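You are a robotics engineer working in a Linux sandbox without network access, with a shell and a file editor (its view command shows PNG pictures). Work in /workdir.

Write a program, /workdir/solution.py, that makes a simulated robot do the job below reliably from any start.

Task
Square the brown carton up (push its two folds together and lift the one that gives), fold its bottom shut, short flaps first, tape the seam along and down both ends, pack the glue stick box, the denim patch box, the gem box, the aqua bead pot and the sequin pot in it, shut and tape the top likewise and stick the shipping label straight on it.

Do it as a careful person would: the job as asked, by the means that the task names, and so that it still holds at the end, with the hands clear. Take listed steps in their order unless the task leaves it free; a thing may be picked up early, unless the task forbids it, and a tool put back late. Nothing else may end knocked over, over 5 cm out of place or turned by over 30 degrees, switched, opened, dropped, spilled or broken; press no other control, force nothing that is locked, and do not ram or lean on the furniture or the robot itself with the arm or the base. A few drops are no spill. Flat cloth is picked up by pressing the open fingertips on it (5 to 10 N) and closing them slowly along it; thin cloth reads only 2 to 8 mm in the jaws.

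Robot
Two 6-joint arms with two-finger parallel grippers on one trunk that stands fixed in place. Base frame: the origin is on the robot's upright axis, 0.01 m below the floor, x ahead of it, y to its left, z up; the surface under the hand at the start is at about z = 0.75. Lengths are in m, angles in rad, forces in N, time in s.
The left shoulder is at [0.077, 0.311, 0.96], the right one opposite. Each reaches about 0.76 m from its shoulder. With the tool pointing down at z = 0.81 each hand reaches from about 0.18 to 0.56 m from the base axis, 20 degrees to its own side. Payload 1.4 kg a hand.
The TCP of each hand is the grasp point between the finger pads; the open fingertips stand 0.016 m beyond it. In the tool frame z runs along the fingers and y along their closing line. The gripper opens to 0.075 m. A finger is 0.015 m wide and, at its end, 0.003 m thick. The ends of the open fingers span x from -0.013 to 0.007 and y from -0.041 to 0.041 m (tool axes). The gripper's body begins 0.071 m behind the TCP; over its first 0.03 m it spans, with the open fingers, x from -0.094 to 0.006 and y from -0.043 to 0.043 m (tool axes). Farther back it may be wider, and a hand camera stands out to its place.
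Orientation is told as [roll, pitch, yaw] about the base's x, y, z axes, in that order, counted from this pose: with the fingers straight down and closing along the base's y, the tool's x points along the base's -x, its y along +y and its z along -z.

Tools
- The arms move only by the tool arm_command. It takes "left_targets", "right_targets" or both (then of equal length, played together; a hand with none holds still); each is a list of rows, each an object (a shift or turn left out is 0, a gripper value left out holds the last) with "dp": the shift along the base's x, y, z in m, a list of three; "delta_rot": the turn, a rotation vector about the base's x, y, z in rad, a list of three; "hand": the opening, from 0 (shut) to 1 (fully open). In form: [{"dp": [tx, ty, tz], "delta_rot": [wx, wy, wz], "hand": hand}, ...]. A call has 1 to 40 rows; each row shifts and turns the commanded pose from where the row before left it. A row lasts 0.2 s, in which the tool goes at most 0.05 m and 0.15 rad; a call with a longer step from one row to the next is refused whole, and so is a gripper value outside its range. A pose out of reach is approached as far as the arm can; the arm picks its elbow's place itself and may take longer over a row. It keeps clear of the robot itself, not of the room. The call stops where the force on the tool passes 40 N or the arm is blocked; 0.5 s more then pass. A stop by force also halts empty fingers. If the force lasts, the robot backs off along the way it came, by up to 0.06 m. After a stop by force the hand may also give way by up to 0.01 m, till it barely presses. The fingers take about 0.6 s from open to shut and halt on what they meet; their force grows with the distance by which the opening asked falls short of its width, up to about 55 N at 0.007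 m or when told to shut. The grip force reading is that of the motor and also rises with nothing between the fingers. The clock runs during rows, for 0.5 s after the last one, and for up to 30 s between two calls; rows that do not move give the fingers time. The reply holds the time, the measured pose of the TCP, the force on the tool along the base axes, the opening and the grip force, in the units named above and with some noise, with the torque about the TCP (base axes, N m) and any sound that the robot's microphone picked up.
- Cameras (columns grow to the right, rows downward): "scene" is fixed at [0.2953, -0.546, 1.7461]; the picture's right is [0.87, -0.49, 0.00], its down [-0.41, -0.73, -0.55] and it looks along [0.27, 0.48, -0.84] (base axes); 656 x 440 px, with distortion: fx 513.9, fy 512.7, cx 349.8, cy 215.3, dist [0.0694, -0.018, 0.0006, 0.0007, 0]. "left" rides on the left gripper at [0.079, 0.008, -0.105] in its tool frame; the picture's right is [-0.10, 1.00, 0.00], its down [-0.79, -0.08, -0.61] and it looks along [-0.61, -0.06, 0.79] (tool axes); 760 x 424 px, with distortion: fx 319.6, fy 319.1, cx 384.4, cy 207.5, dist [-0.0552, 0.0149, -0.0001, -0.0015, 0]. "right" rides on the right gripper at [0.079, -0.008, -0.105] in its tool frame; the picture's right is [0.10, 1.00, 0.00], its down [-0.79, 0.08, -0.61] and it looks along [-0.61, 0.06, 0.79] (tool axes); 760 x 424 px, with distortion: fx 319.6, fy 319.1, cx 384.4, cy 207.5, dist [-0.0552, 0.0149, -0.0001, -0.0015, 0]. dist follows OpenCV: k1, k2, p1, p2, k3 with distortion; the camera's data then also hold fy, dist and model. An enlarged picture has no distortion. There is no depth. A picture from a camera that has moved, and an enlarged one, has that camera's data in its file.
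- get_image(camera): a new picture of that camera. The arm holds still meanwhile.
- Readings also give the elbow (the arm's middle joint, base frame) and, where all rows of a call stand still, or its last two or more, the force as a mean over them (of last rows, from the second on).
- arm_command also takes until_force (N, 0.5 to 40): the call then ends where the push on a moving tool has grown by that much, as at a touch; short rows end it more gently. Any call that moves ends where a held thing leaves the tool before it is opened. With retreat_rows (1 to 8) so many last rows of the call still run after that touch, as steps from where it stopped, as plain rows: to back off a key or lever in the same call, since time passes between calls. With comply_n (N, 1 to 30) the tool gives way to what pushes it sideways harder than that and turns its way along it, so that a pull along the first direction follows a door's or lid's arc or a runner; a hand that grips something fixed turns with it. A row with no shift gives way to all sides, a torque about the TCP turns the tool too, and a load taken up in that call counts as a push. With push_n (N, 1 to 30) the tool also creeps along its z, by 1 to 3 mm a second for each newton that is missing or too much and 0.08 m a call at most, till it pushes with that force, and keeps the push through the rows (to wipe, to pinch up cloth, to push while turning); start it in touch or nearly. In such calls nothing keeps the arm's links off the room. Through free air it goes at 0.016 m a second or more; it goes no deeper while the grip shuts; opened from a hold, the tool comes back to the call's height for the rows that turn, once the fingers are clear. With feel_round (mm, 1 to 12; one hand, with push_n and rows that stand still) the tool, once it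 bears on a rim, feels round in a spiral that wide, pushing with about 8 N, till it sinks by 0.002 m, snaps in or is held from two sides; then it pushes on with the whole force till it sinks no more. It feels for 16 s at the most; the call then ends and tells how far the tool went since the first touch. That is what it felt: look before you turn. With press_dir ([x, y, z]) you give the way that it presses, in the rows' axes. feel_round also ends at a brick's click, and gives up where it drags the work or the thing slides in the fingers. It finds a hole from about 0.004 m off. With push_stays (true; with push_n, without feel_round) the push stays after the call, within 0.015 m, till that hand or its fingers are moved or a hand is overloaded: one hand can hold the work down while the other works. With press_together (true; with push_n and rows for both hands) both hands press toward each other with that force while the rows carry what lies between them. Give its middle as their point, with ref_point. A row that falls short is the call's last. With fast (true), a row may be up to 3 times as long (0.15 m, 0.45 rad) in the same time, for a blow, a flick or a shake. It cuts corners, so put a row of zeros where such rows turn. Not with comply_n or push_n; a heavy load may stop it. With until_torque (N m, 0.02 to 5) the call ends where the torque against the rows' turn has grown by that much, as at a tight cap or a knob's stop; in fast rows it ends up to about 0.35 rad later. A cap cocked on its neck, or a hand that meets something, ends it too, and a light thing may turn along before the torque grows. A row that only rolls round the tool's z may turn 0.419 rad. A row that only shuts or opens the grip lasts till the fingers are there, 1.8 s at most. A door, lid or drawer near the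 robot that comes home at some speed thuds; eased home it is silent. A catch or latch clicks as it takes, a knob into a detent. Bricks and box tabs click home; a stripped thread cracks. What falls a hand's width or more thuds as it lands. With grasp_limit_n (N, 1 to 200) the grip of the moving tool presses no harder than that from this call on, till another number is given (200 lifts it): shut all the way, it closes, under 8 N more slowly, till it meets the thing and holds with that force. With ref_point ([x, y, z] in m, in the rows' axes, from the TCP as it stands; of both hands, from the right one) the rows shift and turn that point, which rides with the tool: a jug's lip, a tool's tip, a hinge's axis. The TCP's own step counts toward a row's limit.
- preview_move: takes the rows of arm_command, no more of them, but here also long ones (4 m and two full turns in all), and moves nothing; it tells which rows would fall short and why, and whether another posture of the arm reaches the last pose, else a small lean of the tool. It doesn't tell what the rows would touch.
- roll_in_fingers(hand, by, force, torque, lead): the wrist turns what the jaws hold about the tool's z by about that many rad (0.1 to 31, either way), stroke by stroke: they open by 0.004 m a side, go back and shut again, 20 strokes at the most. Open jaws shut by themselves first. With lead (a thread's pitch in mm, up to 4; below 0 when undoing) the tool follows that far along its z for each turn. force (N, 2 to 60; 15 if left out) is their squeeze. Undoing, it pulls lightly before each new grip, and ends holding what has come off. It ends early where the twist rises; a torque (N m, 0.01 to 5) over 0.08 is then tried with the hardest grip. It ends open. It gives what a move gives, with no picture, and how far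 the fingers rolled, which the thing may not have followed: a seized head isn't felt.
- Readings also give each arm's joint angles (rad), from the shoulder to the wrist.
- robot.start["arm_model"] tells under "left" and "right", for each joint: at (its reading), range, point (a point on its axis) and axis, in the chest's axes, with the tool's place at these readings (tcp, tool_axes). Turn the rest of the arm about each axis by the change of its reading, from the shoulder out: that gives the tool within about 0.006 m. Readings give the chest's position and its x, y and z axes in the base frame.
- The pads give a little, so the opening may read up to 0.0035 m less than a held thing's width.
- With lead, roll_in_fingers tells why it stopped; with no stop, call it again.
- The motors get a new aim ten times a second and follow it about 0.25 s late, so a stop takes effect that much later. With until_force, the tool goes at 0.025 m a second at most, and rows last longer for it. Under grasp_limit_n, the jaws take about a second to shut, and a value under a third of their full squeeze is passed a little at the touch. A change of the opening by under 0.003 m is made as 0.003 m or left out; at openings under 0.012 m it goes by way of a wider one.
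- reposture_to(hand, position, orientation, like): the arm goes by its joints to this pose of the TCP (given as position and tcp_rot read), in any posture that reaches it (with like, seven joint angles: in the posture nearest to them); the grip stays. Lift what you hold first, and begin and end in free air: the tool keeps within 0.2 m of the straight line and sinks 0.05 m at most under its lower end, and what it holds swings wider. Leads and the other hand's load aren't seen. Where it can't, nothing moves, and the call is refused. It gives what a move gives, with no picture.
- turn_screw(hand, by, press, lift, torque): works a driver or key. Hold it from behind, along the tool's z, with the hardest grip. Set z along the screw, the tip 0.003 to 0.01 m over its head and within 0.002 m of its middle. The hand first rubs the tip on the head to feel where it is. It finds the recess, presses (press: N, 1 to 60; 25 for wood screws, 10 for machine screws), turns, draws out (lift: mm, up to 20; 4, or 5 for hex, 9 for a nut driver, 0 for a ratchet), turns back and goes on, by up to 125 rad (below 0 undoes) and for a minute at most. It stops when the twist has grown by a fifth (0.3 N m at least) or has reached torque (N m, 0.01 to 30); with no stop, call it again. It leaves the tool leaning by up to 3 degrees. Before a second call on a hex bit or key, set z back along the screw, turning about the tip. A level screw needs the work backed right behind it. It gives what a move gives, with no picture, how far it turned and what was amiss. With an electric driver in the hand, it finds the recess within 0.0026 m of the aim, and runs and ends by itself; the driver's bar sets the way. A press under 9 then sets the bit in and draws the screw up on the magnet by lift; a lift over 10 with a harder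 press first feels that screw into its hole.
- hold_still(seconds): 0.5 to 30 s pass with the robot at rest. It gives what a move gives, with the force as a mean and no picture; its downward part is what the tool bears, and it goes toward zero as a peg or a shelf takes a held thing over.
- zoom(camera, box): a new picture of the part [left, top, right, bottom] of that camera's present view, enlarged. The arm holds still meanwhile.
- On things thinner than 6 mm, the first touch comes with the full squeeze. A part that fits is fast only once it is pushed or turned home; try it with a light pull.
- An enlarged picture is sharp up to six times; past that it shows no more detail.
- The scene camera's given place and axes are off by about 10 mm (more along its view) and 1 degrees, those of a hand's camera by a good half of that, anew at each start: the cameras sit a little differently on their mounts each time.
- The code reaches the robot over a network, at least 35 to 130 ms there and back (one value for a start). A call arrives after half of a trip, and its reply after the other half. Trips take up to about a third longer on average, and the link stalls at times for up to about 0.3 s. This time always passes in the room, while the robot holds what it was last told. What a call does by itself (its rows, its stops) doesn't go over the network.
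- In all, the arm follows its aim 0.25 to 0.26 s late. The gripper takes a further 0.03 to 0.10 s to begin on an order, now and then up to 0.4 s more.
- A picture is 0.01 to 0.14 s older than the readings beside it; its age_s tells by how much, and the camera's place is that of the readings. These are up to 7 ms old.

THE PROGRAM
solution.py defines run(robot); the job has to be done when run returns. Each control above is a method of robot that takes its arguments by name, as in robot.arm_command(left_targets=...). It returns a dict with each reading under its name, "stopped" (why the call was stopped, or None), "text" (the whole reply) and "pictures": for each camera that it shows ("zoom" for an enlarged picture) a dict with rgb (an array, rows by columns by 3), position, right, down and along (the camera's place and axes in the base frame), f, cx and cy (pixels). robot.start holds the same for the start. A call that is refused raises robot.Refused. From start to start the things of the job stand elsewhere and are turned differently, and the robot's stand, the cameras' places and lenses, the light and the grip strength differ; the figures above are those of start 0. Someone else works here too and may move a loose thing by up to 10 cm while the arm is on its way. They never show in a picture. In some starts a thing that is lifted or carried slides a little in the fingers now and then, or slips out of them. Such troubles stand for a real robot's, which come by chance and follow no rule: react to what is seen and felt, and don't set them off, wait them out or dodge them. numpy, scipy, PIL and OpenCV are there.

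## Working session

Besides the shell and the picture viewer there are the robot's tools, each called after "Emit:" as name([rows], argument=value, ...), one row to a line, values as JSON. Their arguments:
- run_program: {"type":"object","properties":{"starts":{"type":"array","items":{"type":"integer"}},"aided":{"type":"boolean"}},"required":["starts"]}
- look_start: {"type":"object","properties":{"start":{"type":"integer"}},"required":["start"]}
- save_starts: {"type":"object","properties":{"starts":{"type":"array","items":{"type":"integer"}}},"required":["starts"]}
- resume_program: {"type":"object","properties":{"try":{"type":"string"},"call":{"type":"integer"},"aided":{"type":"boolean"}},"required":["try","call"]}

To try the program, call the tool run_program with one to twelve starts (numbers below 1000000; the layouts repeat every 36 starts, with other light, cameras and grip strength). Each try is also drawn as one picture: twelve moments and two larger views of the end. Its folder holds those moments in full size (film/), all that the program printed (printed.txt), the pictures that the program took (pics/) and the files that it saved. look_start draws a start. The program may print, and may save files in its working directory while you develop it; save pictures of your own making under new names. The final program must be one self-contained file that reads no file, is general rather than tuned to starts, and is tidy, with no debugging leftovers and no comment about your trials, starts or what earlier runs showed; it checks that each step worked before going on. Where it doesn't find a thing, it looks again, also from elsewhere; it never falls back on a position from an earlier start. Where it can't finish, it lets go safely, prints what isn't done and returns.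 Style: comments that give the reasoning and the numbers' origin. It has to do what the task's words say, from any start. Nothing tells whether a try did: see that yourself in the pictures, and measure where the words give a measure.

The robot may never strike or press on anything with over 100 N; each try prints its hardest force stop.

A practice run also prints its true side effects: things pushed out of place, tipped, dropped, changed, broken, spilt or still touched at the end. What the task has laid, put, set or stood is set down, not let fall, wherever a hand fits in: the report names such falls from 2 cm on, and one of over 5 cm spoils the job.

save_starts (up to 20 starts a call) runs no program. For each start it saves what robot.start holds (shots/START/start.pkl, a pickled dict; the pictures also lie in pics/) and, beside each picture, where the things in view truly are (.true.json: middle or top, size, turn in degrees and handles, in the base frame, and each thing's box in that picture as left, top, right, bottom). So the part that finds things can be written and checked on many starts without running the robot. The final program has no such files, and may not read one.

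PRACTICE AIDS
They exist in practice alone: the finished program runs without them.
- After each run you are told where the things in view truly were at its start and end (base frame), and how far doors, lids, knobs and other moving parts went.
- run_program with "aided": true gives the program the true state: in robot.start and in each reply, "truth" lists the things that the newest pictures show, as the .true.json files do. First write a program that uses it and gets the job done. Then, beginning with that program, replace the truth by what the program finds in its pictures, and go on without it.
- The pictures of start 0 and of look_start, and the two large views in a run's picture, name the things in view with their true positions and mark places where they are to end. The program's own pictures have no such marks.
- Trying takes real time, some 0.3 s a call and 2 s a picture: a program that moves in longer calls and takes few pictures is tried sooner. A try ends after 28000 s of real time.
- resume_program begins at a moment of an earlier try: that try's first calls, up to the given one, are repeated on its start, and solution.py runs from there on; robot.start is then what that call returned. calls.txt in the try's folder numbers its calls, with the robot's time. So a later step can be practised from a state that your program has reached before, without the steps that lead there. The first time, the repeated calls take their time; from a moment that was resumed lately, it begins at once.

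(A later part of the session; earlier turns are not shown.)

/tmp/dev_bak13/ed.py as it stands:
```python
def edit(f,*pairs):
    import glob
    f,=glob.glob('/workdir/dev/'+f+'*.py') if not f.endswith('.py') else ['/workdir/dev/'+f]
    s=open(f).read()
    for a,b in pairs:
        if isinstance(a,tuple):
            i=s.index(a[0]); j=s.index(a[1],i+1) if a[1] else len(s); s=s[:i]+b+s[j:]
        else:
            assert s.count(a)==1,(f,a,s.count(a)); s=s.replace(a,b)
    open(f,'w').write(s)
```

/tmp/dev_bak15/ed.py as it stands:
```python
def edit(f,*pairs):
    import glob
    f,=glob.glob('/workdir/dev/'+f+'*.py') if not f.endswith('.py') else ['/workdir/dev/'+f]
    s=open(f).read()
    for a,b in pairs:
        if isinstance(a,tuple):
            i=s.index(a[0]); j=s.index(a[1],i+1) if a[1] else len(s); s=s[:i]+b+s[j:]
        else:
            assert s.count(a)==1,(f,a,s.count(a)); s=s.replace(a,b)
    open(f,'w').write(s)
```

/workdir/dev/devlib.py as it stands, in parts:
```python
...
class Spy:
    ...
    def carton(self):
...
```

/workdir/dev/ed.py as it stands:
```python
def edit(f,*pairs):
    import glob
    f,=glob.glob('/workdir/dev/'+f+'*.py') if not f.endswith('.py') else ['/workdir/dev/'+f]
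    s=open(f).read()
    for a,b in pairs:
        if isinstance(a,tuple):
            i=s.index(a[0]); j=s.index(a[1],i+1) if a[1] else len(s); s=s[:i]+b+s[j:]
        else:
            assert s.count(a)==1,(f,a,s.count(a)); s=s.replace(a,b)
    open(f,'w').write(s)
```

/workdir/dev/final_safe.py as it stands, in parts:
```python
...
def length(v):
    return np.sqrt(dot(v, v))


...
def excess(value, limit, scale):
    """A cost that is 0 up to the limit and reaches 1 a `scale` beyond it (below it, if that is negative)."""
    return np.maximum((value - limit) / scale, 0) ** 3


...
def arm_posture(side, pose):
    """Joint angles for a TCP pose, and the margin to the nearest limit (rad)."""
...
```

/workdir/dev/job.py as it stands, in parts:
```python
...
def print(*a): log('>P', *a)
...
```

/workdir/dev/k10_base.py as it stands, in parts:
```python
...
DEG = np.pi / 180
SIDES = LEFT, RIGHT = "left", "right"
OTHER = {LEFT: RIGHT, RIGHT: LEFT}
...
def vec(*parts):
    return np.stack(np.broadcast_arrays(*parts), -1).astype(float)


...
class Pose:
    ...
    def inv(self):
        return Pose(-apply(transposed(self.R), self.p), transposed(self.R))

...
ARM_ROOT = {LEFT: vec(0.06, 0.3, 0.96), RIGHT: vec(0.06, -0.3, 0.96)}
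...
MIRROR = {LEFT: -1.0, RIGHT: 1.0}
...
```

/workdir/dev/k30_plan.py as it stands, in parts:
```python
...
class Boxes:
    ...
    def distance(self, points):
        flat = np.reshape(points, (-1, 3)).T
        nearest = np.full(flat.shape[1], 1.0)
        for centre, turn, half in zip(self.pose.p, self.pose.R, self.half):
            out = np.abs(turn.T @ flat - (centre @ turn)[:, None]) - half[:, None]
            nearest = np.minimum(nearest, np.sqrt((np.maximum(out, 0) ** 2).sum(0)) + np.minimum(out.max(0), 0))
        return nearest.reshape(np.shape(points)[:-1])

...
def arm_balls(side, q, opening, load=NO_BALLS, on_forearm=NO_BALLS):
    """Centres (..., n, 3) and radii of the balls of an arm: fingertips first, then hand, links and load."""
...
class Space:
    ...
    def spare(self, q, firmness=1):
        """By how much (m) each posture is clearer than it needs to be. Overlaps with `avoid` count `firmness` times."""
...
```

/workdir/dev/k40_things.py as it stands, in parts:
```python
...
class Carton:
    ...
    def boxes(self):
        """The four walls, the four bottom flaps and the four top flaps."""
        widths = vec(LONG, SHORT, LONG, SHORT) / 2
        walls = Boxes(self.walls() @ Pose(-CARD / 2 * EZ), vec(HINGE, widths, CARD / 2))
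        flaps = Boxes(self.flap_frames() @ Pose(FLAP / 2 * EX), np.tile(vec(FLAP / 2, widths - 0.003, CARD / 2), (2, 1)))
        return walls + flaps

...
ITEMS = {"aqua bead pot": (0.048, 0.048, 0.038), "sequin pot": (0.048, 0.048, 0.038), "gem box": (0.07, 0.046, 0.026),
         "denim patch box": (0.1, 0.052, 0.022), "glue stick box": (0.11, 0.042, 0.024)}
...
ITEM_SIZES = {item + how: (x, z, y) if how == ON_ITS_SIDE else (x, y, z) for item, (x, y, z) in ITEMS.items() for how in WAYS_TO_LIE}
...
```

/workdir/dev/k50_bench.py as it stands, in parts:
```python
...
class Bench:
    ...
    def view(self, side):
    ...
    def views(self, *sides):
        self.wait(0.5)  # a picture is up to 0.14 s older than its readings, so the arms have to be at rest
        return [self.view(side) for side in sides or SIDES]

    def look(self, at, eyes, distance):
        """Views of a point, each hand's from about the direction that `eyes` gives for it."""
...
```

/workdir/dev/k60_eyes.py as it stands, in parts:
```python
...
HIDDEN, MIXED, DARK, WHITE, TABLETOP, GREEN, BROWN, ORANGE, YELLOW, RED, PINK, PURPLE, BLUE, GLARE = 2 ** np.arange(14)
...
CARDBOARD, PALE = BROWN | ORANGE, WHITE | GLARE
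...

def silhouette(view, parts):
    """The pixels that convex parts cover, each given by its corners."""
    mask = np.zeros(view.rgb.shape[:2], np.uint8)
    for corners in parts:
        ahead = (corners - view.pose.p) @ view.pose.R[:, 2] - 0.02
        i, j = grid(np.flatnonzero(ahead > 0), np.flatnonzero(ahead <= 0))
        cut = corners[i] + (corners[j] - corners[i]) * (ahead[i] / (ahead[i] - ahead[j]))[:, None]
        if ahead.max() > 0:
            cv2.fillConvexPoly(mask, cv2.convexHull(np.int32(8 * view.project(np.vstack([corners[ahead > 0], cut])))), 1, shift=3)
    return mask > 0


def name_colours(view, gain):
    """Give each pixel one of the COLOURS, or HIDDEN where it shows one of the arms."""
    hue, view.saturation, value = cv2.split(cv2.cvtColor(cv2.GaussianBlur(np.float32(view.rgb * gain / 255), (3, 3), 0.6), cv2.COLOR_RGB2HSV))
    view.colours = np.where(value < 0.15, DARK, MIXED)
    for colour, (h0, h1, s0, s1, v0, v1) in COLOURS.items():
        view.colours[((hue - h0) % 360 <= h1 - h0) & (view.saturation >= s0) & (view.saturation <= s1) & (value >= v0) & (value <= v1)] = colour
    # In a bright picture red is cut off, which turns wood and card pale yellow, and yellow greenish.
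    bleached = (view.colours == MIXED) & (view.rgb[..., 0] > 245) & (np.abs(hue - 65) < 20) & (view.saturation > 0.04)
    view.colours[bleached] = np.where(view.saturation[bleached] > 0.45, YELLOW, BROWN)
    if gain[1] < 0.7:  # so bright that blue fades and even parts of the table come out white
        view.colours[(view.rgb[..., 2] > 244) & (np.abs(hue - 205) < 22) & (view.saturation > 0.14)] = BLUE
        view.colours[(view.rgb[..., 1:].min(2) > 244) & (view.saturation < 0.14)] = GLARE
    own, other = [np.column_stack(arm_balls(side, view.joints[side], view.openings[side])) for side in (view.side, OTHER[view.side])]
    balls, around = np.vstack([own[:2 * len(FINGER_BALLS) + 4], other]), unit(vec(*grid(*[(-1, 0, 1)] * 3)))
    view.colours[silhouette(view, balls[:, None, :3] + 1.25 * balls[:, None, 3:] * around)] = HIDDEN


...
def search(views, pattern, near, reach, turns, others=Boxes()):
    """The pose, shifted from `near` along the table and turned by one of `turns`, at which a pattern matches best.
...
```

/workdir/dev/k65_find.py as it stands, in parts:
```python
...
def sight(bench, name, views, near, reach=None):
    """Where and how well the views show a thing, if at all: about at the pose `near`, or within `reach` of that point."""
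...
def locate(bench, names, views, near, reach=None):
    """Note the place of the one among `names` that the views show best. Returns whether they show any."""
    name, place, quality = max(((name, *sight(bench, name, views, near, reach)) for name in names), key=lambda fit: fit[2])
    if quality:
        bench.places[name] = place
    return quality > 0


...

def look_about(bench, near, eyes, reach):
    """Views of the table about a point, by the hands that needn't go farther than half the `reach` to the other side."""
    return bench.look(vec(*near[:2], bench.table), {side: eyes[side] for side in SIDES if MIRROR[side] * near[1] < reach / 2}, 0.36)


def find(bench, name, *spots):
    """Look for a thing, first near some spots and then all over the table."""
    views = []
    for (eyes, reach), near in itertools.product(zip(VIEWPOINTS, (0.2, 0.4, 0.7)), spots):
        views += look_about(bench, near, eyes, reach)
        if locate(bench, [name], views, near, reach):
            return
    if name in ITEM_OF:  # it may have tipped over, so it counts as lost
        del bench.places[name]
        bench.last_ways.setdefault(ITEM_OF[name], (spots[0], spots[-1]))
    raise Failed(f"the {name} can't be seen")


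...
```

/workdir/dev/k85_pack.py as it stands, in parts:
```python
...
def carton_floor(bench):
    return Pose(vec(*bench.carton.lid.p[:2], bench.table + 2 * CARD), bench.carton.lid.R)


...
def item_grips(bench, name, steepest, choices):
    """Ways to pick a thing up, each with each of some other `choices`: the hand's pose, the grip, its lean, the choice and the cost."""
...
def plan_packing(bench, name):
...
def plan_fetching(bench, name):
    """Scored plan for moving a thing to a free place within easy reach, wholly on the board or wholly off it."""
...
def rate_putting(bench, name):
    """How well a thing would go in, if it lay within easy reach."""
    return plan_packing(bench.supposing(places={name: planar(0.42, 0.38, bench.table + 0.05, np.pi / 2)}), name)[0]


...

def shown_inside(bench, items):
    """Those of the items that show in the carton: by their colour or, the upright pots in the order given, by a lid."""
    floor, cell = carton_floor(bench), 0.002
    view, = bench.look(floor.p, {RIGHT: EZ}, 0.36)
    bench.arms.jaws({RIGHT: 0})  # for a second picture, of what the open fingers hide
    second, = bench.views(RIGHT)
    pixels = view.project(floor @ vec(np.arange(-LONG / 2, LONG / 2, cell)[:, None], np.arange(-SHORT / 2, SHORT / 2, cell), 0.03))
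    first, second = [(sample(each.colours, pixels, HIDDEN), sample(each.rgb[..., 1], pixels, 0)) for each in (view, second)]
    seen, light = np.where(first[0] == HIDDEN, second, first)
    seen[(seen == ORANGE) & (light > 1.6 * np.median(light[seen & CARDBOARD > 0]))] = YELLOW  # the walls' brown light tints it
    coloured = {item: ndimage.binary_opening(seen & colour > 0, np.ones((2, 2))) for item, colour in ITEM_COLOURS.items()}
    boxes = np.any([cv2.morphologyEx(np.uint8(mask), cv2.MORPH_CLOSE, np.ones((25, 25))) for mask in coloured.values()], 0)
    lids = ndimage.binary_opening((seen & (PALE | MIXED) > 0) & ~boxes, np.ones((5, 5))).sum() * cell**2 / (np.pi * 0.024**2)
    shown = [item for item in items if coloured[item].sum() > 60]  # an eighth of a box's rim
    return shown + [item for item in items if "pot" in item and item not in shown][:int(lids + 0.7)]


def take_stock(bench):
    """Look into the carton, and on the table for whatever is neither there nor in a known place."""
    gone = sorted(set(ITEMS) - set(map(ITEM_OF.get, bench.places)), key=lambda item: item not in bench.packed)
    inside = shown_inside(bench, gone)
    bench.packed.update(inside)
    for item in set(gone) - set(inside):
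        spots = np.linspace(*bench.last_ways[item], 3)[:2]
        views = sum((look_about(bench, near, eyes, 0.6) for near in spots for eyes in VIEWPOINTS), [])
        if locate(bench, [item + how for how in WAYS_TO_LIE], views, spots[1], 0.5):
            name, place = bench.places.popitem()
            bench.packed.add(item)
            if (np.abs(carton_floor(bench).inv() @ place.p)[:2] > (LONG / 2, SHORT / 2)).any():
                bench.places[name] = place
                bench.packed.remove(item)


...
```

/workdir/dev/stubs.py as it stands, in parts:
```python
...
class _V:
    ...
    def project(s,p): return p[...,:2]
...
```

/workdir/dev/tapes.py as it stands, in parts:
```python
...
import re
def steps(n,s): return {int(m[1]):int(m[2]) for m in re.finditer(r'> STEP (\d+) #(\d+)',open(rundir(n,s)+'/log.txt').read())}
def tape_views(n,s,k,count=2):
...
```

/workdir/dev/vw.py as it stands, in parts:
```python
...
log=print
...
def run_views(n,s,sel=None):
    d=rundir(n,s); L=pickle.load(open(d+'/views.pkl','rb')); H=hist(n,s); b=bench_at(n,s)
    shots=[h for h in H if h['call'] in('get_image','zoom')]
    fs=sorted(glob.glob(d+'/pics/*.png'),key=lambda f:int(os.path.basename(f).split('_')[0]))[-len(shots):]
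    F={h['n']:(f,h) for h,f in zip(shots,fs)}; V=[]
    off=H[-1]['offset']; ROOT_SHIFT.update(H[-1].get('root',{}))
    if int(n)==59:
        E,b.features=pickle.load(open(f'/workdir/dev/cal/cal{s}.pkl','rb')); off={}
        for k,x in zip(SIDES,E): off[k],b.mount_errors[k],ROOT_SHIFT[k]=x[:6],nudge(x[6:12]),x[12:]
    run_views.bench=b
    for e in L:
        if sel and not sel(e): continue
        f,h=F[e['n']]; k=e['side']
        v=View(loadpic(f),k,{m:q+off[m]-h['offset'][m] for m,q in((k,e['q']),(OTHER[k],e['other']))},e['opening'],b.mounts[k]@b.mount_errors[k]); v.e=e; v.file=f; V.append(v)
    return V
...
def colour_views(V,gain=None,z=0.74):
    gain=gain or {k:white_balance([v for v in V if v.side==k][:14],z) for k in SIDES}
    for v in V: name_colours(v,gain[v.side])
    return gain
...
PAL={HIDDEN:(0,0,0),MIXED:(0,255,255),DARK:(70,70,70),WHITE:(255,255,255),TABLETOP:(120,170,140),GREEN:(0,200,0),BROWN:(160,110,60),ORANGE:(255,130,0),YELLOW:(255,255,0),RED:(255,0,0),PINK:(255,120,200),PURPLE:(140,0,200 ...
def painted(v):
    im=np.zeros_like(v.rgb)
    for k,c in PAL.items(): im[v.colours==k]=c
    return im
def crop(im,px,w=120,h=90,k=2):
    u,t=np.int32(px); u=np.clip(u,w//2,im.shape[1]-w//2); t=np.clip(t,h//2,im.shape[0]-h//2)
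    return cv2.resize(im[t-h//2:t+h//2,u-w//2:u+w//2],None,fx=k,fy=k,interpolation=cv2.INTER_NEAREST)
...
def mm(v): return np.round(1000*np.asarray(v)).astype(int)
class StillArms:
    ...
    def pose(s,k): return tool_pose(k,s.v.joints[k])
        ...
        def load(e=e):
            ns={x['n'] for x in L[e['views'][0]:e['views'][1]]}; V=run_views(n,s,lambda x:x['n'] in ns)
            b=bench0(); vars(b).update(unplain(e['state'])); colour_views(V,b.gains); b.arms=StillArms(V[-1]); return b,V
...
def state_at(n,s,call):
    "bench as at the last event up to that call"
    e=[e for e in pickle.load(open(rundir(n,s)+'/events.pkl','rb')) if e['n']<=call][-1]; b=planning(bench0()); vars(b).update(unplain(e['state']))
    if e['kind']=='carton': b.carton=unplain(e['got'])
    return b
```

```bash
cd /workdir && cat > /tmp/s8.py <<'E'
exec(open('/workdir/dev/vw.py').read())
PAL[GLARE]=(255,220,255)
b=state_at(78,1008,838)
V=run_views(78,1008,lambda e:806<=e['n']<=900); colour_views(V,b.gains)
print([(v.e['n'],v.side[0]) for v in V])
def cr(v,p,w,h,k): 
    px=v.project(p); return np.vstack([crop(v.rgb,px,w,h,k),crop(painted(v),px,w,h,k)])
fl=carton_floor(b).p
top=[v for v in V if v.side==RIGHT and length((v.pose.p-fl)[:2])<0.08]; print([v.e['n'] for v in top])
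A=np.hstack([cr(v,fl,300,260,1) for v in top[1::2]][:2])
B=[cr(v,vec(.638,.241,.76),130,130,1) for v in V if v.e['n']<=824][:8]; B+= [0*B[0]]*(8-len(B))
cv2.imwrite('dev/m.png',np.hstack([A,np.vstack([np.hstack(B[:4]),np.hstack(B[4:])])])[...,::-1])
E
python3 /tmp/s8.py
```

```text
[(810, 'l'), (814, 'l'), (817, 'l'), (823, 'l'), (824, 'r'), (837, 'l'), (838, 'r'), (841, 'r'), (844, 'r'), (849, 'l'), (850, 'r'), (854, 'l'), (855, 'r'), (859, 'l'), (860, 'r'), (864, 'l'), (865, 'r'), (869, 'l'), (870, 'r'), (874, 'l'), (875, 'r'), (878, 'r'), (881, 'r'), (887, 'l'), (898, 'l'), (899, 'r')]
[841, 844, 878, 881]
```

View /workdir/dev/m.png

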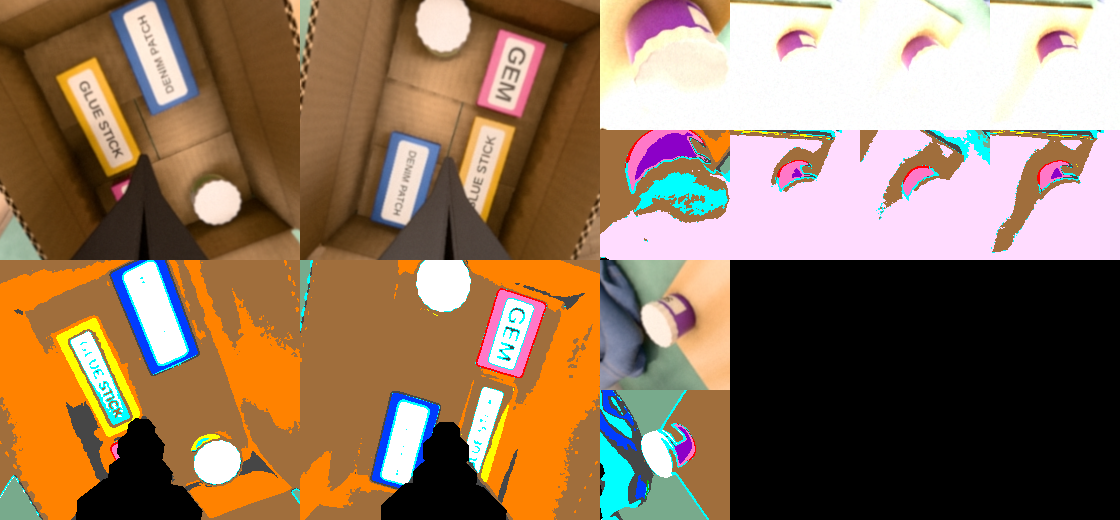

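```bash
cd /workdir && sed -n '/    def views/,/    def take/p' dev/k50_bench.py | head -60; grep -n "ITEM_SIZES\|^ITEMS" dev/k40_things.py | cut -c1-220; sed -n '/^ITEMS/,+6p' dev/k40_things.py | cut -c1-200
```

```text
    def views(self, *sides):
        self.wait(0.5)  # a picture is up to 0.14 s older than its readings, so the arms have to be at rest
        return [self.view(side) for side in sides or SIDES]

    def look(self, at, eyes, distance):
        """Views of a point, each hand's from about the direction that `eyes` gives for it."""
        azimuth, elevation, far, roll = grid(np.arange(0, 360, 20) * DEG, np.arange(15, 90, 10) * DEG, (0.8, 1, 1.2), np.arange(-180, 180, 20) * DEG)
        out = vec(np.cos(azimuth) * np.cos(elevation), np.sin(azimuth) * np.cos(elevation), np.sin(elevation))
        # The point is to show above the fingers, which fill much of the picture's lower half.
        cameras = Pose(at + out * distance * far[:, None], axes(-out, np.cross(EZ, out)) @ rot(EZ, roll) @ rot(EX, -0.2))
        options = {}
        for side, eye in eyes.items():
            tools = cameras @ (self.mounts[side] @ self.mount_errors[side]).inv()
            detour = length(arm_posture(side, tools)[0] - arm_posture(side, self.arms.aim[side])[0])
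            options[side] = tools[:, None], (10 * (1 - out @ unit(eye)) + 10 * (far - 1) ** 2 + 0.15 * detour
                                             + excess(self.obstacles().distance(tools.p), 0.09, -0.02))
        openings = {side: self.arms.width[side] if len(self.load[side]) else FULL_OPENING for side in eyes}
        self.travel(step_of(self.choose("look at the work", options, openings), 0), openings)
        return self.views(*eyes)

    def slab(self):
        return Boxes.spanning((0.15, 1.2, -1, 1, self.table - 0.1, self.table))

    def things(self, names):
        return sum((SHAPES[name].at(self.places[name]) for name in names if name in self.places), Boxes())

    def obstacles(self):
        return self.clutter + self.things(self.places) + self.slab() + (self.carton.boxes() if self.carton else Boxes())

    def arm(self, side, opening=None, push=None):
        """An arm as it is now, or with another opening or push."""
        point, burden = leverage(*self.held.get(side, (None, None))[:2])
        return Arm(side, self.arms.width[side] if opening is None else opening, self.load[side],
                   [(self.arms.push[side] if push is None else push, point), burden], self.arms.berth)

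    def free_air(self, side, opening=None):
        return Space(self.arm(side, opening), self.obstacles(), other=self.arm(OTHER[side]).at(self.arms.aim[OTHER[side]]))

    def weigh(self, options, openings, cartons=None, touched=(CARTON,), alone=False, pushes=()):
        """Score and plan: the best stroke for each hand in `options` (strokes and their costs), the hands keeping clear of each other.

        `openings` and `pushes` hold for whole strokes or step by step. `cartons` lists the carton's boxes step by step, and
        `touched` names what the fingertips may meet. With `alone`, the other hand will be out of the way.
        """
        steps = next(iter(options.values()))[0].shape[1]
        work, avoid = self.slab() + self.things(touched), self.clutter + self.things(set(self.places) - set(touched))
        scenes = [(avoid, work + boxes) if CARTON in touched else (avoid + boxes, work) for boxes in cartons or [self.carton.boxes()] * steps]
        openings, pushes = {**self.arms.width, **openings}, {**self.arms.push, **dict(pushes)}
        arms = {side: [self.arm(side, *state) for state in zip(np.broadcast_to(openings[side], steps), np.broadcast_to(pushes[side], (steps, 3)))]
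                for side in SIDES}

        def best(side, beside):
            others = [None] * steps if beside is None else map(Arm.at, arms[OTHER[side]], beside)
            index, score = best_stroke([Space(arm, *scene, other) for arm, scene, other in zip(arms[side], scenes, others)], *options[side])
            return options[side][0][index], score

        plans = []
        for first in options:
            second = OTHER[first]
            stroke, score = best(first, None if alone or second in options else [self.arms.aim[second]] * steps)
106:ITEMS = {"aqua bead pot": (0.048, 0.048, 0.038), "sequin pot": (0.048, 0.048, 0.038), "gem box": (0.07, 0.046, 0.026),
111:ITEM_SIZES = {item + how: (x, z, y) if how == ON_ITS_SIDE else (x, y, z) for item, (x, y, z) in ITEMS.items() for how in WAYS_TO_LIE}
113:          **{name: Boxes.spanning((-x / 2, x / 2, -y / 2, y / 2, 0, z)) for name, (x, y, z) in ITEM_SIZES.items()}}
ITEMS = {"aqua bead pot": (0.048, 0.048, 0.038), "sequin pot": (0.048, 0.048, 0.038), "gem box": (0.07, 0.046, 0.026),
         "denim patch box": (0.1, 0.052, 0.022), "glue stick box": (0.11, 0.042, 0.024)}
# An item that has slipped from the hand may lie in another way, which is then part of its name.
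WAYS_TO_LIE = _, UPSIDE_DOWN, ON_ITS_SIDE = "", " (upside down)", " (on its side)"
ITEM_OF = {item + how: item for item in ITEMS for how in WAYS_TO_LIE}
ITEM_SIZES = {item + how: (x, z, y) if how == ON_ITS_SIDE else (x, y, z) for item, (x, y, z) in ITEMS.items() for how in WAYS_TO_LIE}
SHAPES = {GUN: GUN_SHAPE, FEEDER: FEEDER_SHAPE, BOARD: BOARD_SHAPE,
```

```bash
cd /workdir && python3 - <<'E'
exec(open('/workdir/dev/ed.py').read())
edit('k60',("    if gain[1] < 0.7:  # so bright that blue fades and even parts of the table come out white\n","    if is_dazzled(gain):\n"),
("def silhouette(view, parts):",'''def is_dazzled(gain):
    """Whether a camera's pictures are so bright that blue fades and even parts of the table come out white."""
    return gain[1] < 0.7


def silhouette(view, parts):'''))
edit('k65',("""    name, place, quality = max(((name, *sight(bench, name, views, near, reach)) for name in names), key=lambda fit: fit[2])
""","""    clear = [view for view in views if not is_dazzled(bench.gains[view.side])]
    choices = itertools.product(names, [views] + [clear] * (0 < len(clear) < len(views)))
    name, place, quality = max(((name, *sight(bench, name, some, near, reach)) for name, some in choices), key=lambda fit: fit[2])
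"""),
(("def look_about(","def find(bench"),'''def look_about(bench, near, eyes, reach):
    """Views of the table about a point. A hand goes farther than half the `reach` to the other side only to stand in for a dazzled camera."""
    sides = [side for side in SIDES if MIRROR[side] * near[1] < reach / 2 or is_dazzled(bench.gains[OTHER[side]])]
    return bench.look(vec(*near[:2], bench.table), {side: eyes[side] for side in sides}, 0.36)


'''))
edit('k85',("""    lids = ndimage.binary_opening((seen & (PALE | MIXED) > 0) & ~boxes, np.ones((5, 5))).sum() * cell**2 / (np.pi * 0.024**2)
""","""    pale = ndimage.binary_opening((seen & (PALE | MIXED) > 0) & ~boxes, np.ones((5, 5)))
    # A disc 0.038 wide fits into a lid, but not into a box's white field.
    wide = ndimage.binary_opening(seen & (PALE | MIXED | HIDDEN) > 0, cv2.getStructuringElement(cv2.MORPH_ELLIPSE, (19, 19)), border_value=1)
    lids = (pale & wide).sum() * cell**2 / (np.pi * 0.024**2)
"""))
E
cat > /tmp/s9.py <<'E'
exec(open('/workdir/dev/vw.py').read())
import re,inspect
src=open('/workdir/dev/k85_pack.py').read(); src=src[src.index('def shown_inside'):src.index('def take_stock')].replace('    shown = [','    OUT.update(locals())\n    shown = ['); OUT={}; exec(src)
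ims=[]
for d in sorted(sum([glob.glob(f'/workdir/runs/{r}_start*') for r in sys.argv[1:]],[])):
    n,s=os.path.basename(d).split('_start'); s=int(s); t=open(d+'/log.txt').read()
    m=[re.search(rf'> STEP {k} #(\d+)',t) for k in (7,8)]
    if not all(m): continue
    a,z=[int(x.group(1)) for x in m]; L=pickle.load(open(d+'/views.pkl','rb'))
    for e0,e1 in zip(L,L[1:]):
        if a<e1['n']<=z and e0['side']==e1['side']==RIGHT and e1['n']-e0['n']==3:
            b=state_at(n,s,e0['n']); V=run_views(n,s,lambda e:e['n'] in(e0['n'],e1['n'])); colour_views(V,b.gains)
            b.look=lambda *a:V[:1]; b.views=lambda *a:V[1:]; b.arms.jaws=lambda *a:None
            r=shown_inside(b,list(ITEMS)); print(s,len(r),round(OUT['pale'].sum()/452,2),round(OUT['lids'],2),[int(c.sum()) for c in OUT['coloured'].values()],end=' | ')
            v=type('V',(),dict(rgb=np.zeros(OUT['seen'].shape+(3,),np.uint8),colours=OUT['seen'])); ims.append(np.pad(painted(v),((0,0),(0,3),(0,0))))
cv2.imwrite('dev/m.png',np.hstack(ims)[...,::-1])
E
python3 /tmp/s9.py 078
```

```text
1008 0 0.0 0.0 [0, 0, 0, 0, 0] | 1008 3 1.08 1.05 [0, 0, 0, 413, 531] | 1008 0 0.0 0.0 [0, 0, 0, 0, 0] | 1008 4 1.06 1.03 [0, 0, 501, 377, 544] | 1008 0 0.0 0.0 [0, 0, 0, 0, 0] | 1008 4 1.8 1.02 [0, 0, 447, 417, 246] | 1009 1 0.86 0.65 [8, 0, 44, 0, 0] | 1009 5 1.98 1.92 [0, 0, 426, 460, 508] | 1010 0 0.0 0.0 [0, 0, 0, 0, 0] | 1010 4 1.9 1.12 [0, 0, 476, 527, 519] | 1012 0 0.0 0.0 [0, 0, 0, 0, 0] | 1012 4 0.98 0.95 [0, 0, 417, 632, 422] | 1013 0 0.0 0.0 [0, 0, 0, 0, 0] | 1013 5 2.04 1.97 [0, 0, 478, 483, 505] | 1014 0 0.2 0.04 [0, 0, 38, 0, 0] | 1014 5 2.07 2.01 [0, 0, 479, 480, 496] | 1015 0 0.0 0.0 [0, 0, 0, 0, 0] | 1015 4 1.98 1.04 [0, 0, 456, 444, 487] | 1032 0 0.0 0.0 [0, 0, 0, 0, 0] | 1032 5 2.08 1.98 [0, 0, 453, 500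, 497] | 1065 3 0.79 0.15 [0, 0, 146, 628, 144] | 1065 5 1.72 1.5 [0, 0, 508, 585, 456] | 112 0 0.0 0.0 [0, 0, 0, 0, 0] | 112 3 0.0 0.0 [0, 0, 455, 614, 410] | 131 0 0.22 0.11 [0, 0, 19, 0, 0] | 131 5 2.09 2.0 [0, 0, 474, 477, 513] | 
```

View /workdir/dev/m.png

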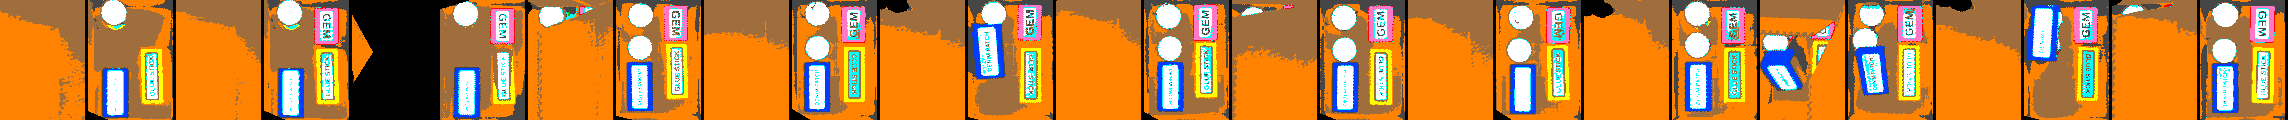

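```bash
cd /workdir && python3 - <<'E'
exec(open('/workdir/dev/ed.py').read())
edit('k85',(("    # A disc 0.038 wide","    lids = "),"""    # A disc 0.034 wide fits into a lid, but not into a box's white field.
    disc = cv2.getStructuringElement(cv2.MORPH_ELLIPSE, (17, 17))
    wide = cv2.morphologyEx(cv2.medianBlur(np.uint8(seen & (PALE | MIXED | HIDDEN) > 0), 5), cv2.MORPH_OPEN, disc)
"""))
E
sed -i 's/r=shown_inside(b,list(ITEMS));/if length((V[0].pose.p-carton_floor(b).p)[:2])>0.12: continue\n            r=shown_inside(b,list(ITEMS));/; s/,\[int(c.sum()) for c in OUT\[.coloured.\].values()\]//' /tmp/s9.py; python3 /tmp/s9.py 078; echo; for s in 112 1012 1065; do G='^>|^- left' W=120 dev/X 78 $s 7 7 | grep -v locate | cut -c1-125 | grep -v "^- " ; done; grep -n "pack the" runs/078_start112/log.txt | cut -c1-100
```

```text
1008 3 1.08 1.06 | 1008 4 1.06 1.05 | 1008 4 1.8 1.03 | 1009 5 1.98 1.92 | 1010 5 1.9 1.83 | 1012 4 0.98 0.95 | 1013 5 2.04 1.98 | 1014 5 2.07 1.99 | 1015 5 1.98 1.9 | 1032 5 2.08 2.01 | 1065 5 1.72 1.54 | 112 3 0.0 0.0 | 131 5 2.09 2.0 | 
> STEP 7 #403 t=809
> #422 C (.426,-.070,49) up1 c88 90,90,90,90 1,-0,1,-0 | moved d[6 10 4] r2 c0 f5@4 BAD 
> #438 C (.414,-.083,48) up1 c88 90,90,90,90 -1,-0,1,-0 | moved d[-6 -3 1] r0 c-1 f-49@6 
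> #459 C (.410,-.080,48) up1 c88 90,90,90,90 -1,-25,1,-25 | moved d[-5 5 1] r0 c-0 f1@5 
> #485 C (.410,-.080,48) up1 c88 90,90,90,90 -1,-25,1,-25 | moved d[-1 0 1] r1 c-2 f2@4 
> #510 C (.412,-.078,48) up1 c88 90,90,90,90 -1,-25,1,-25 | moved d[1 2 1] r0 c-0 f-3@5 
> #536 C (.412,-.078,48) up1 c88 90,90,90,90 -1,-25,1,-25 | moved d[-1 1 1] r0 c-1 f-3@5 
> pack the denim patch box 6.2
> #568 C (.369,-.035,46) up1 c88 90,90,90,90 -1,-25,-2,-25 | moved d[-45 43 1] r3 c-0 f-3@5 
> #610 C (.369,-.035,45) up1 c88 90,90,90,90 -1,-25,-2,-25 | moved d[0 0 1] r0 c-1 f1@6 
> STEP 7 #473 t=970
> #491 C (.429,-.069,49) up1 c88 90,90,90,90 1,-0,1,1 | moved d[9 11 4] r3 c0 f5@6 BAD 
> #502 C (.429,-.069,49) up1 c88 90,90,90,90 1,-0,1,1 | moved d[-3 1 4] r3 c-2 f-49@4 BAD 
> #502 has_moved carton
> #520 C (.409,-.076,49) up1 c88 90,90,90,90 1,-0,-1,1 | moved d[-11 4 0] r1 c-1 f-24@4 
> #542 C (.408,-.074,49) up1 c88 90,90,90,90 1,-24,-1,-25 | moved d[-1 4 0] r1 c-0 f2@6 
> #567 C (.408,-.074,49) up1 c88 90,90,90,90 1,-24,-1,-25 | moved d[-1 0 0] r1 c-1 f3@7 
> #595 C (.411,-.071,49) up1 c88 90,90,90,90 1,-24,-1,-25 | moved d[2 3 0] r0 c-1 f-3@7 
> #621 C (.413,-.068,48) up1 c88 90,90,90,90 1,-24,-1,-25 | moved d[2 2 0] r1 c-1 f-3@7 
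> pack the denim patch box 6.0
> #656 C (.369,-.026,46) up1 c88 90,90,90,90 -2,-24,-1,-25 | moved d[-45 43 0] r3 c-1 f-3@4 
> #703 C (.367,-.028,45) up1 c88 90,90,90,90 -1,-24,-1,-25 | moved d[-1 -1 0] r1 c-1 f1@4 
> STEP 7 #402 t=856
> #420 C (.428,-.100,9) up1 c92 90,90,90,91 1,0,1,-0 | moved d[8 0 1] r1 c-1 f3@6 
> #438 C (.417,-.098,9) up1 c92 90,90,90,91 1,0,1,-0 | moved d[-3 2 1] r1 c-1 f-2@6 
> #459 C (.417,-.095,8) up1 c92 90,90,90,90 1,-25,1,-24 | moved d[-1 3 1] r0 c-0 f-2@6 
> #485 C (.413,-.096,8) up1 c92 90,90,90,90 1,-25,1,-24 | moved d[-6 -1 1] r0 c-0 f-3@6 
> #509 C (.413,-.096,8) up1 c92 90,90,90,90 1,-25,1,-24 | moved d[-1 1 1] r1 c0 f-4@6 
> pack the sequin pot 3.1
> #533 C (.413,-.096,8) up1 c92 90,90,90,90 1,-25,1,-24 | moved d[-2 1 1] r1 c0 f-5@6 
> pack the glue stick box 6.1
> #538 has_moved glue stick box
> pack the glue stick box 6.1
> #563 C (.411,-.097,8) up1 c92 90,90,90,90 1,-25,1,-24 | moved d[-3 1 1] r0 c0 f-4@6 
> pack the denim patch box 6.8
> #567 has_moved denim patch box
> pack the denim patch box 6.8
> #592 C (.407,-.065,2) up1 c92 90,90,90,90 1,-25,1,-56 | moved d[-5 32 1] r5 c-0 f-30@7 
470:- pack the gem box 0.8
497:- pack the aqua bead pot 1.0
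525:- pack the sequin pot 1.3
554:> pack the denim patch box 6.2
605:- pack the glue stick box 1.1
```

```bash
cd /workdir && sed -n '/^def best_stroke/,/^def /p' dev/k30_plan.py | head -40; cat > /tmp/s10.py <<'E'
exec(open('/workdir/dev/vw.py').read())
for s,call,name in ((112,536,'denim patch box'),(1065,533,'glue stick box'),(1065,563,'denim patch box')):
    b=state_at(78,s,call); sc,(plan,)=plan_packing(b,name)
    print(s,name,round(sc,1),'putting',round(rate_putting(b,name),1),'fetch',round(plan_fetching(b,name)[0],1),'root',mm(carton_floor(b).inv()@ARM_ROOT[LEFT]))
    fl=carton_floor(b)
    for k,P in enumerate(plan[LEFT]):
        q,room=arm_posture(LEFT,P); ce,ra=arm_balls(LEFT,q,ITEM_SIZES[name][1]-.01); d=np.array([b.carton.boxes()[i].distance(ce)-ra for i in range(12)])
        print('  ',k,mm(fl.inv()@P.p),(fl.R.T@P.R[:,2]).round(2),'room',round(float(room),2),'gap',mm(d.min()),[int(i) for i in np.unravel_index(d.argmin(),d.shape)])
E
python3 /tmp/s10.py; dev/Q 78 112 543 558 | cut -c1-110
```

```text
def best_stroke(spaces, strokes, cost):
    """Index and score of the best among strokes, a (candidates, steps) stack of TCP poses, with a space per step.

    To its `cost` is added: 0 if it is well within reach and clear, about 1 where it only just is, more beyond.
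    """
    bound = np.broadcast_to(cost, len(strokes)).astype(float)
    room = np.full(len(strokes), np.inf)
    for step in range(len(spaces)):
        alive = np.flatnonzero((room > 0) & (bound < HOPELESS))
        room[alive] = np.minimum(room[alive], margin(spaces[0].side, strokes[alive, step]))
    bound += np.where(room > 0, excess(room, 0.25, -0.16) + excess(room, 0.04, -0.025), HOPELESS)
    order, best = np.argsort(bound), (0, HOPELESS)
    steps = list(range(len(spaces)))
    for first in range(0, len(order), 150):
        batch = order[first:first + 150]
        if bound[batch[0]] >= best[1]:
            break
        score = bound[batch]
        for step in list(steps):
            space = spaces[step]
            spare = space.spare(arm_posture(space.side, strokes[batch, step])[0])
            score = np.maximum(score, bound[batch] + excess(spare, 0.008, -0.012))
            keep = score < best[1]
            batch, score = batch[keep], score[keep]
            if keep.mean() < 0.5:  # the step that rules out most is tried first from now on
                steps.insert(0, steps.pop(steps.index(step)))
            if not len(batch):
                break
        else:
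            best = batch[score.argmin()], score.min()
    return best


def tilt(R):
112 denim patch box 6.1 putting 5.8 fetch 0.3 root [516 -45 223]
   0 [  15 -292   72] [-0.46  0.35 -0.81] room 0.38 gap 133 [10, 23]
   1 [  15 -292   22] [-0.46  0.35 -0.81] room 0.46 gap 134 [10, 23]
   2 [-65   3 215] [-0.72  0.03 -0.69] room 0.74 gap 61 [8, 1]
   3 [-52   2 110] [-0.57  0.02 -0.82] room 0.74 gap 28 [9, 31]
   4 [ 44 -33  60] [-0.57 -0.04 -0.82] room 1.19 gap -4 [9, 32]
   5 [ 44 -33  20] [-0.57 -0.04 -0.82] room 1.17 gap -5 [9, 33]
1065 glue stick box 5.9 putting 5.7 fetch 0.1 root [439 300 209]
   0 [ 258 -199   72] [ 0.17 -0.12 -0.98] room 0.23 gap 68 [11, 31]
   1 [ 258 -199   22] [ 0.17 -0.12 -0.98] room 0.23 gap 69 [11, 31]
   2 [-68 -22 215] [-0.76 -0.2  -0.62] room 0.75 gap 50 [8, 0]
   3 [-48 -13 110] [-0.53 -0.16 -0.83] room 0.59 gap 32 [10, 23]
   4 [ 3 37 60] [-0.17  0.05 -0.98] room 0.18 gap 4 [10, 27]
   5 [ 3 37 20] [-0.17  0.05 -0.98] room 0.29 gap -1 [11, 31]
1065 denim patch box 6.8 putting 6.8 fetch 0.1 root [438 300 209]
   0 [ 236 -120   70] [-0.5   0.04 -0.87] room 0.71 gap 26 [11, 23]
   1 [ 236 -120   20] [-0.5   0.04 -0.87] room 0.79 gap 46 [11, 23]
   2 [-68 -22 215] [-0.76 -0.2  -0.62] room 0.76 gap 46 [8, 0]
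   3 [-48 -13 110] [-0.53 -0.16 -0.83] room 0.6 gap 30 [10, 23]
   4 [ 56 -33  62] [-0.5  -0.12 -0.86] room 1.1 gap -5 [11, 32]
   5 [ 56 -33  22] [-0.5  -0.12 -0.86] room 1.13 gap -6 [11, 33]
#543 | L[.597 .146 .79 ] e[-1 -4 0] F[9 0 -3] w75.0
#544 | L[.597 .145 .791] e[-1 -5 2] F[17 -2 -1] w75.0
#545 | L[.599 .153 .793] e[2 4 3] F[-8 1 -1] w75.0
#546 | L[.597 .154 .762] e[0 4 3] F[-3 0 4] w75.0
#547 | L[.598 .153 .761] e[0 3 1] F[0 0 4] w52.6
#548 | L[.597 .153 .803] e[0 3 -2] F[0 0 -6] w52.6
#549 | L[.451 -.128 .946] e[-9 -4 -7] F[0 0 3] w5.8 C[.358, -.149, .791] y138 lt=-25 rt=-25
#551 | L[.462 -.122 .948] e[2 1 -5] F[8 -10 0] w5.8
#552 | L[.406 -.03 .801] e[3 -6 4] F[6 -8 -2] w5.8 C[.299, -.091, .79] y130 t89 lt=-25
#553 | L[.407 -.03 .802] e[3 -6 4] F[6 -8 -2] w5.8
#554 | L[.407 -.03 .802] e[4 -6 5] F[4 -6 0] w5.8 C[.299, -.09, .79] y130 t89 lt=-25
#555 | L[.428 -.045 .798] e[24 -22 41] F[-3 0 15] w5.8 C[.3, -.09, .791] y130 lt=-25
#556 | L[.411 -.027 .758] e[8 -3 1] F[-1 -1 7] w59.8 C[.301, -.087, .791] y132 lt=-25
#557 | L[.461 -.123 .947] e[0 0 -6] F[1 0 -5] w6.0 C[.312, -.103, .791] y135 lt=-25 rt=-25
#558 | L[.324 .084 1.002] e[0 3 -1] F[5 -4 3] w6.0 C[.312, -.103, .791] y135 lt=-25 rt=-25
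```

```bash
cd /workdir && grep -n "^def excess" -A4 dev/k*.py | cut -c1-200; sed -n '/3 \* (ROBOT_BODY/,/^def /p' dev/k30_plan.py | head -12; cat > /tmp/s11.py <<'E'
exec(open('/workdir/dev/vw.py').read())
_bs=best_stroke; G={}
def best_stroke(spaces,strokes,cost): G.update(spaces=spaces,strokes=strokes,cost=cost); return _bs(spaces,strokes,cost)
for s,call,name in ((112,536,'denim patch box'),(1065,563,'denim patch box')):
    b=state_at(78,s,call); print(s,rate_putting(b,name)); fl=carton_floor(b)
    _,grip,lean,inw,_=item_grips(b,name,40,vec(3,8,13)*DEG); S=G['strokes']
    q,room=arm_posture(LEFT,S); sp=np.array([G['spaces'][k].spare(q[:,k]) for k in range(6)]).T
    r=room.min(1); sc=G['cost']+excess(r,.25,-.16)+excess(r,.04,-.025)+excess(sp.min(1),.008,-.012)
    for a in (-10,0,10,15,20,25,35):
        i=np.where(np.abs(lean-a*DEG)<.01,sc,1e9).argmin(); k=sp[i].argmin()
        ce,ra=arm_balls(LEFT,q[i,k],.042); d=np.array([b.carton.boxes()[j].distance(ce)-ra for j in range(12)])
        print(a,round(sc[i],1),'along',mm(grip.p[i,0]),'inw',round(inw[i]/DEG),'room',room[i,2:].round(2),'spare',mm(sp[i,2:]),mm(d.min()),[int(j) for j in np.unravel_index(d.argmin(),d.shape)],'q',q[i,4].round(2))
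E
python3 /tmp/s11.py
```

```text
dev/k10_base.py:75:def excess(value, limit, scale):
dev/k10_base.py-76-    """A cost that is 0 up to the limit and reaches 1 a `scale` beyond it (below it, if that is negative)."""
dev/k10_base.py-77-    return np.maximum((value - limit) / scale, 0) ** 3
dev/k10_base.py-78-
dev/k10_base.py-79-
                  3 * (ROBOT_BODY.distance(sent[0]) - sent[1] - 0.013)]
        if self.other:
            # The robot wants some 0.015 round the links, 0.03 to a finger, and each command leads by 0.006 for friction.
            thinner, thicker = np.sort(np.broadcast_arrays(sent[1][:, None], sent[1]), 0) - self.arm.berth
            wanted = 0.005 + (thicker > HAND_BALLS[:, 3].max()) * np.maximum(0.043 - thinner, 0.025)
            spares += [gaps_between((centres, radii), self.other[0]).min(-1) - 0.016,
                       2 * (gaps_between(sent, self.other[1]) - wanted).min(-1)]
        return np.min([spare.min(-1) for spare in spares], 0)

    def route(self, start, goal):
        """A clear way between two poses as a list of poses."""
        rng = np.random.default_rng(0)
112 5.79194324361572
-10 46.7 along -24 inw 3 room [0.74 0.58 0.11 0.22] spare [ 16  14 -13 -35] -23 [9, 31] q [0.77 1.24 0.65 1.43 1.62 0.05]
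0 10.8 along -36 inw 3 room [0.74 0.58 0.54 0.65] spare [ 16  14 -18 -18] -6 [9, 31] q [0.77 0.92 1.23 1.   1.62 0.05]
10 8.7 along -24 inw 3 room [0.74 0.58 0.8  0.92] spare [ 16  14 -14 -16] -8 [9, 32] q [0.78 0.79 1.44 0.73 1.63 0.04]
15 8.6 along -12 inw 3 room [0.74 0.58 0.92 1.03] spare [ 16  14 -14 -16] -8 [9, 32] q [0.78 0.76 1.5  0.62 1.63 0.03]
20 7.5 along -36 inw 3 room [0.74 0.58 1.13 1.25] spare [ 16  14 -12 -14] -7 [9, 33] q [0.78 0.61 1.77 0.41 1.64 0.03]
25 7.4 along -12 inw 3 room [0.74 0.58 1.22 1.26] spare [ 16  14 -10 -15] -8 [9, 33] q [0.78 0.63 1.76 0.31 1.64 0.02]
35 5.8 along 12 inw 3 room [0.74 0.74 1.19 1.17] spare [ 16  14 -13 -12] -4 [9, 32] q [0.78 0.62 1.86 0.05 1.64 0.01]
1065 6.807803012489179
-10 37.1 along -24 inw 13 room [0.76 0.6  0.09 0.2 ] spare [ 16  14  -9 -31] -20 [11, 31] q [ 0.84  1.27  0.53  1.36  1.86 -0.58]
0 12.6 along -36 inw 13 room [0.76 0.6  0.6  0.71] spare [ 16  14 -19 -17] -7 [11, 31] q [ 0.8   0.95  1.11  0.94  1.75 -0.66]
10 11.0 along -24 inw 8 room [0.76 0.6  0.71 0.82] spare [ 16  14 -17 -18] -9 [11, 32] q [ 0.75  0.89  1.2   0.82  1.57 -0.7 ]
15 8.9 along -36 inw 8 room [0.76 0.6  0.87 0.98] spare [ 16  14 -14 -16] -9 [11, 33] q [ 0.72  0.79  1.39  0.67  1.5  -0.74]
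20 7.8 along -24 inw 8 room [0.76 0.6  0.96 1.05] spare [ 16  14 -13 -15] -8 [11, 33] q [ 0.71  0.77  1.44  0.58  1.44 -0.74]
25 7.0 along -12 inw 8 room [0.76 0.6  1.05 1.09] spare [ 16  14 -14 -14] -7 [11, 33] q [ 0.71  0.75  1.49  0.48  1.38 -0.73]
35 7.8 along 12 inw 8 room [0.76 0.67 1.14 1.17] spare [ 16  14 -15 -13] -6 [11, 32] q [ 0.7   0.73  1.58  0.28  1.26 -0.7 ]
```

```bash
cd /workdir && python3 - <<'E'
import re,glob
for d in sorted(glob.glob('/workdir/runs/07[38]_start*')):
    t=open(d+'/log.txt').read(); o=[]
    for m in re.finditer(r'pack the (\w+)[\w ]* ([\d.]+)\n(?:(?!pack the).)*?moved d\[([-\d ]+)\]',t,re.S):
        v=list(map(int,m.group(3).split())); 
        if m.group(1) in('denim','glue'): o.append(f"{m.group(1)[0]}{m.group(2)}:{round((v[0]**2+v[1]**2)**.5)}")
    print(d.split('start')[1],*o,end=' | ')
E
grep -n "^OUTWARD\|^INWARD\|^APART\|OUTWARD" dev/k75_flaps.py | cut -c1-220; sed -n 1,14p dev/k40_things.py | tail -9 | cut -c1-200; sed -n '/^def plan_bend/,/^def plan_fold/p' dev/k75_flaps.py | head -50
```

```text
100 d0.8:1 g1.7:1 | 101 d2.2:3 g1.7:4 g0.7:3 | 103 g0.3:4 d0.7:2 | 104 d1.4:2 g4.7:2 g0.4:4 | 106 d0.9:3 g1.6:4 | 112 | 113 g1.2:4 d1.1:1 | 117 g0.6:8 d1.2:5 | 119 d0.7:1 g1.2:1 | 125 g0.3:5 d1.2:3 | 130 g0.7:3 d1.8:3 g0.8:3 | 131 | 1008 d0.8:1 g0.9:7 | 1009 g0.3:2 d1.0:1 | 1010 g0.4:1 d0.8:0 | 1012 d6.0:62 g0.9:1 | 1013 d1.0:1 g1.4:3 | 1014 g1.9:4 d2.0:2 | 1015 g0.6:2 d0.9:2 | 1023 | 1032 g0.5:6 d0.6:5 | 1065 g6.1:3 d6.8:32 | 112 d6.2:62 g1.1:0 | 131 d2.1:5 g1.9:6 | 7:OUTWARD, INWARD, APART = (-18, -36, -54, -26), (17, 34, 50, 30), (-4, -14, -24, -8)
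CARD = 0.0037  # thickness of the board
LONG, SHORT = 0.24, 0.17  # inner lengths of the walls
FLAP = 0.085
HINGE = vec(0.0505, 0.0468, 0.0505, 0.0468)  # from the walls' middle; the short flaps fold in under the long
FRONT_WALL, RIGHT_WALL, BACK_WALL, LEFT_WALL = range(4)
LONG_WALLS, SHORT_WALLS = (FRONT_WALL, BACK_WALL), (RIGHT_WALL, LEFT_WALL)
BOTTOM, TOP = 0, 1


def plan_bend(bench, walls, angles):
    """`walls` gives, for one hand or both, the wall whose upper flap it bends."""
    carton, end = bench.carton, bench.carton.up
    states = [carton] * 2 + [carton.changed(flaps={(end, tuple(walls.values())): angle * DEG}) for angle in (*angles, angles[-1])]
    if angles[0] > 0:  # the flap's edges then square the carton
        states[3:] = [state.sheared(np.clip(state.corner, 86 * DEG, 94 * DEG)) for state in states[3:]]
    grips, cost = flap_grips(LONG if FRONT_WALL in walls.values() else SHORT)
    off = vec(np.r_[0.045, np.zeros(len(states) - 2), 0.045], 0, 0)
    options = {side: (stacked([state.flap_frames()[end, wall] for state in states]) @ grips[:, None].shifted(off), cost) for side, wall in walls.items()}
    score, plan = bench.weigh(options, dict.fromkeys(walls, FLAP_OPENING), [state.boxes() for state in states], alone=True)
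    return score, (plan, states[-1])


def bend_flaps(bench, choices, angles):
    """Bend flaps in the jaws, which neither shoves nor shears the carton."""
    arms = bench.arms
    plan, bent = approach(bench, CARTON, "bend a flap", lambda: [plan_bend(bench, walls, angles) for walls in choices], FLAP_OPENING)
    grip_flaps(bench, plan)
    bench.carton = bent
    # The crease's moment would lift that end of the carton with about 1 N.
    arms.move(step_of(plan, 2), speed=0.04, push=dict.fromkeys(plan, -3 * (angles[0] > 0) * EZ))
    arms.move({side: stroke[3:-2] for side, stroke in plan.items()}, speed=0.04)
    arms.move(step_of(plan, -2), speed=0.04, push=dict.fromkeys(plan, ZERO))
    arms.jaws(dict.fromkeys(plan, FLAP_OPENING))
    arms.move(step_of(plan, -1), speed=0.1)
    find_carton(bench)


def flap_pushes(frames):
    """Ways for shut fingertips to follow a flap's outer face through its `frames`, and their costs."""
    follow = frames[-1].turn_to(frames) * vec(0, 0.3)[:, None, None, None]
    turned = (rot(follow) @ ATTITUDES[:, None]).reshape(-1, len(frames), 3, 3)
    strokes = Pose(frames @ (0.064, 0, -CARD / 2), turned) @ Pose(-TIP)
    facing = dot(turned[..., 2], frames.R[..., 2])
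    return strokes, 1 - facing.mean(-1) + excess(facing[:, -1], 0.5, -0.15)  # fingers that lie along it would end on the rim


def plan_fold(bench, depth):
```

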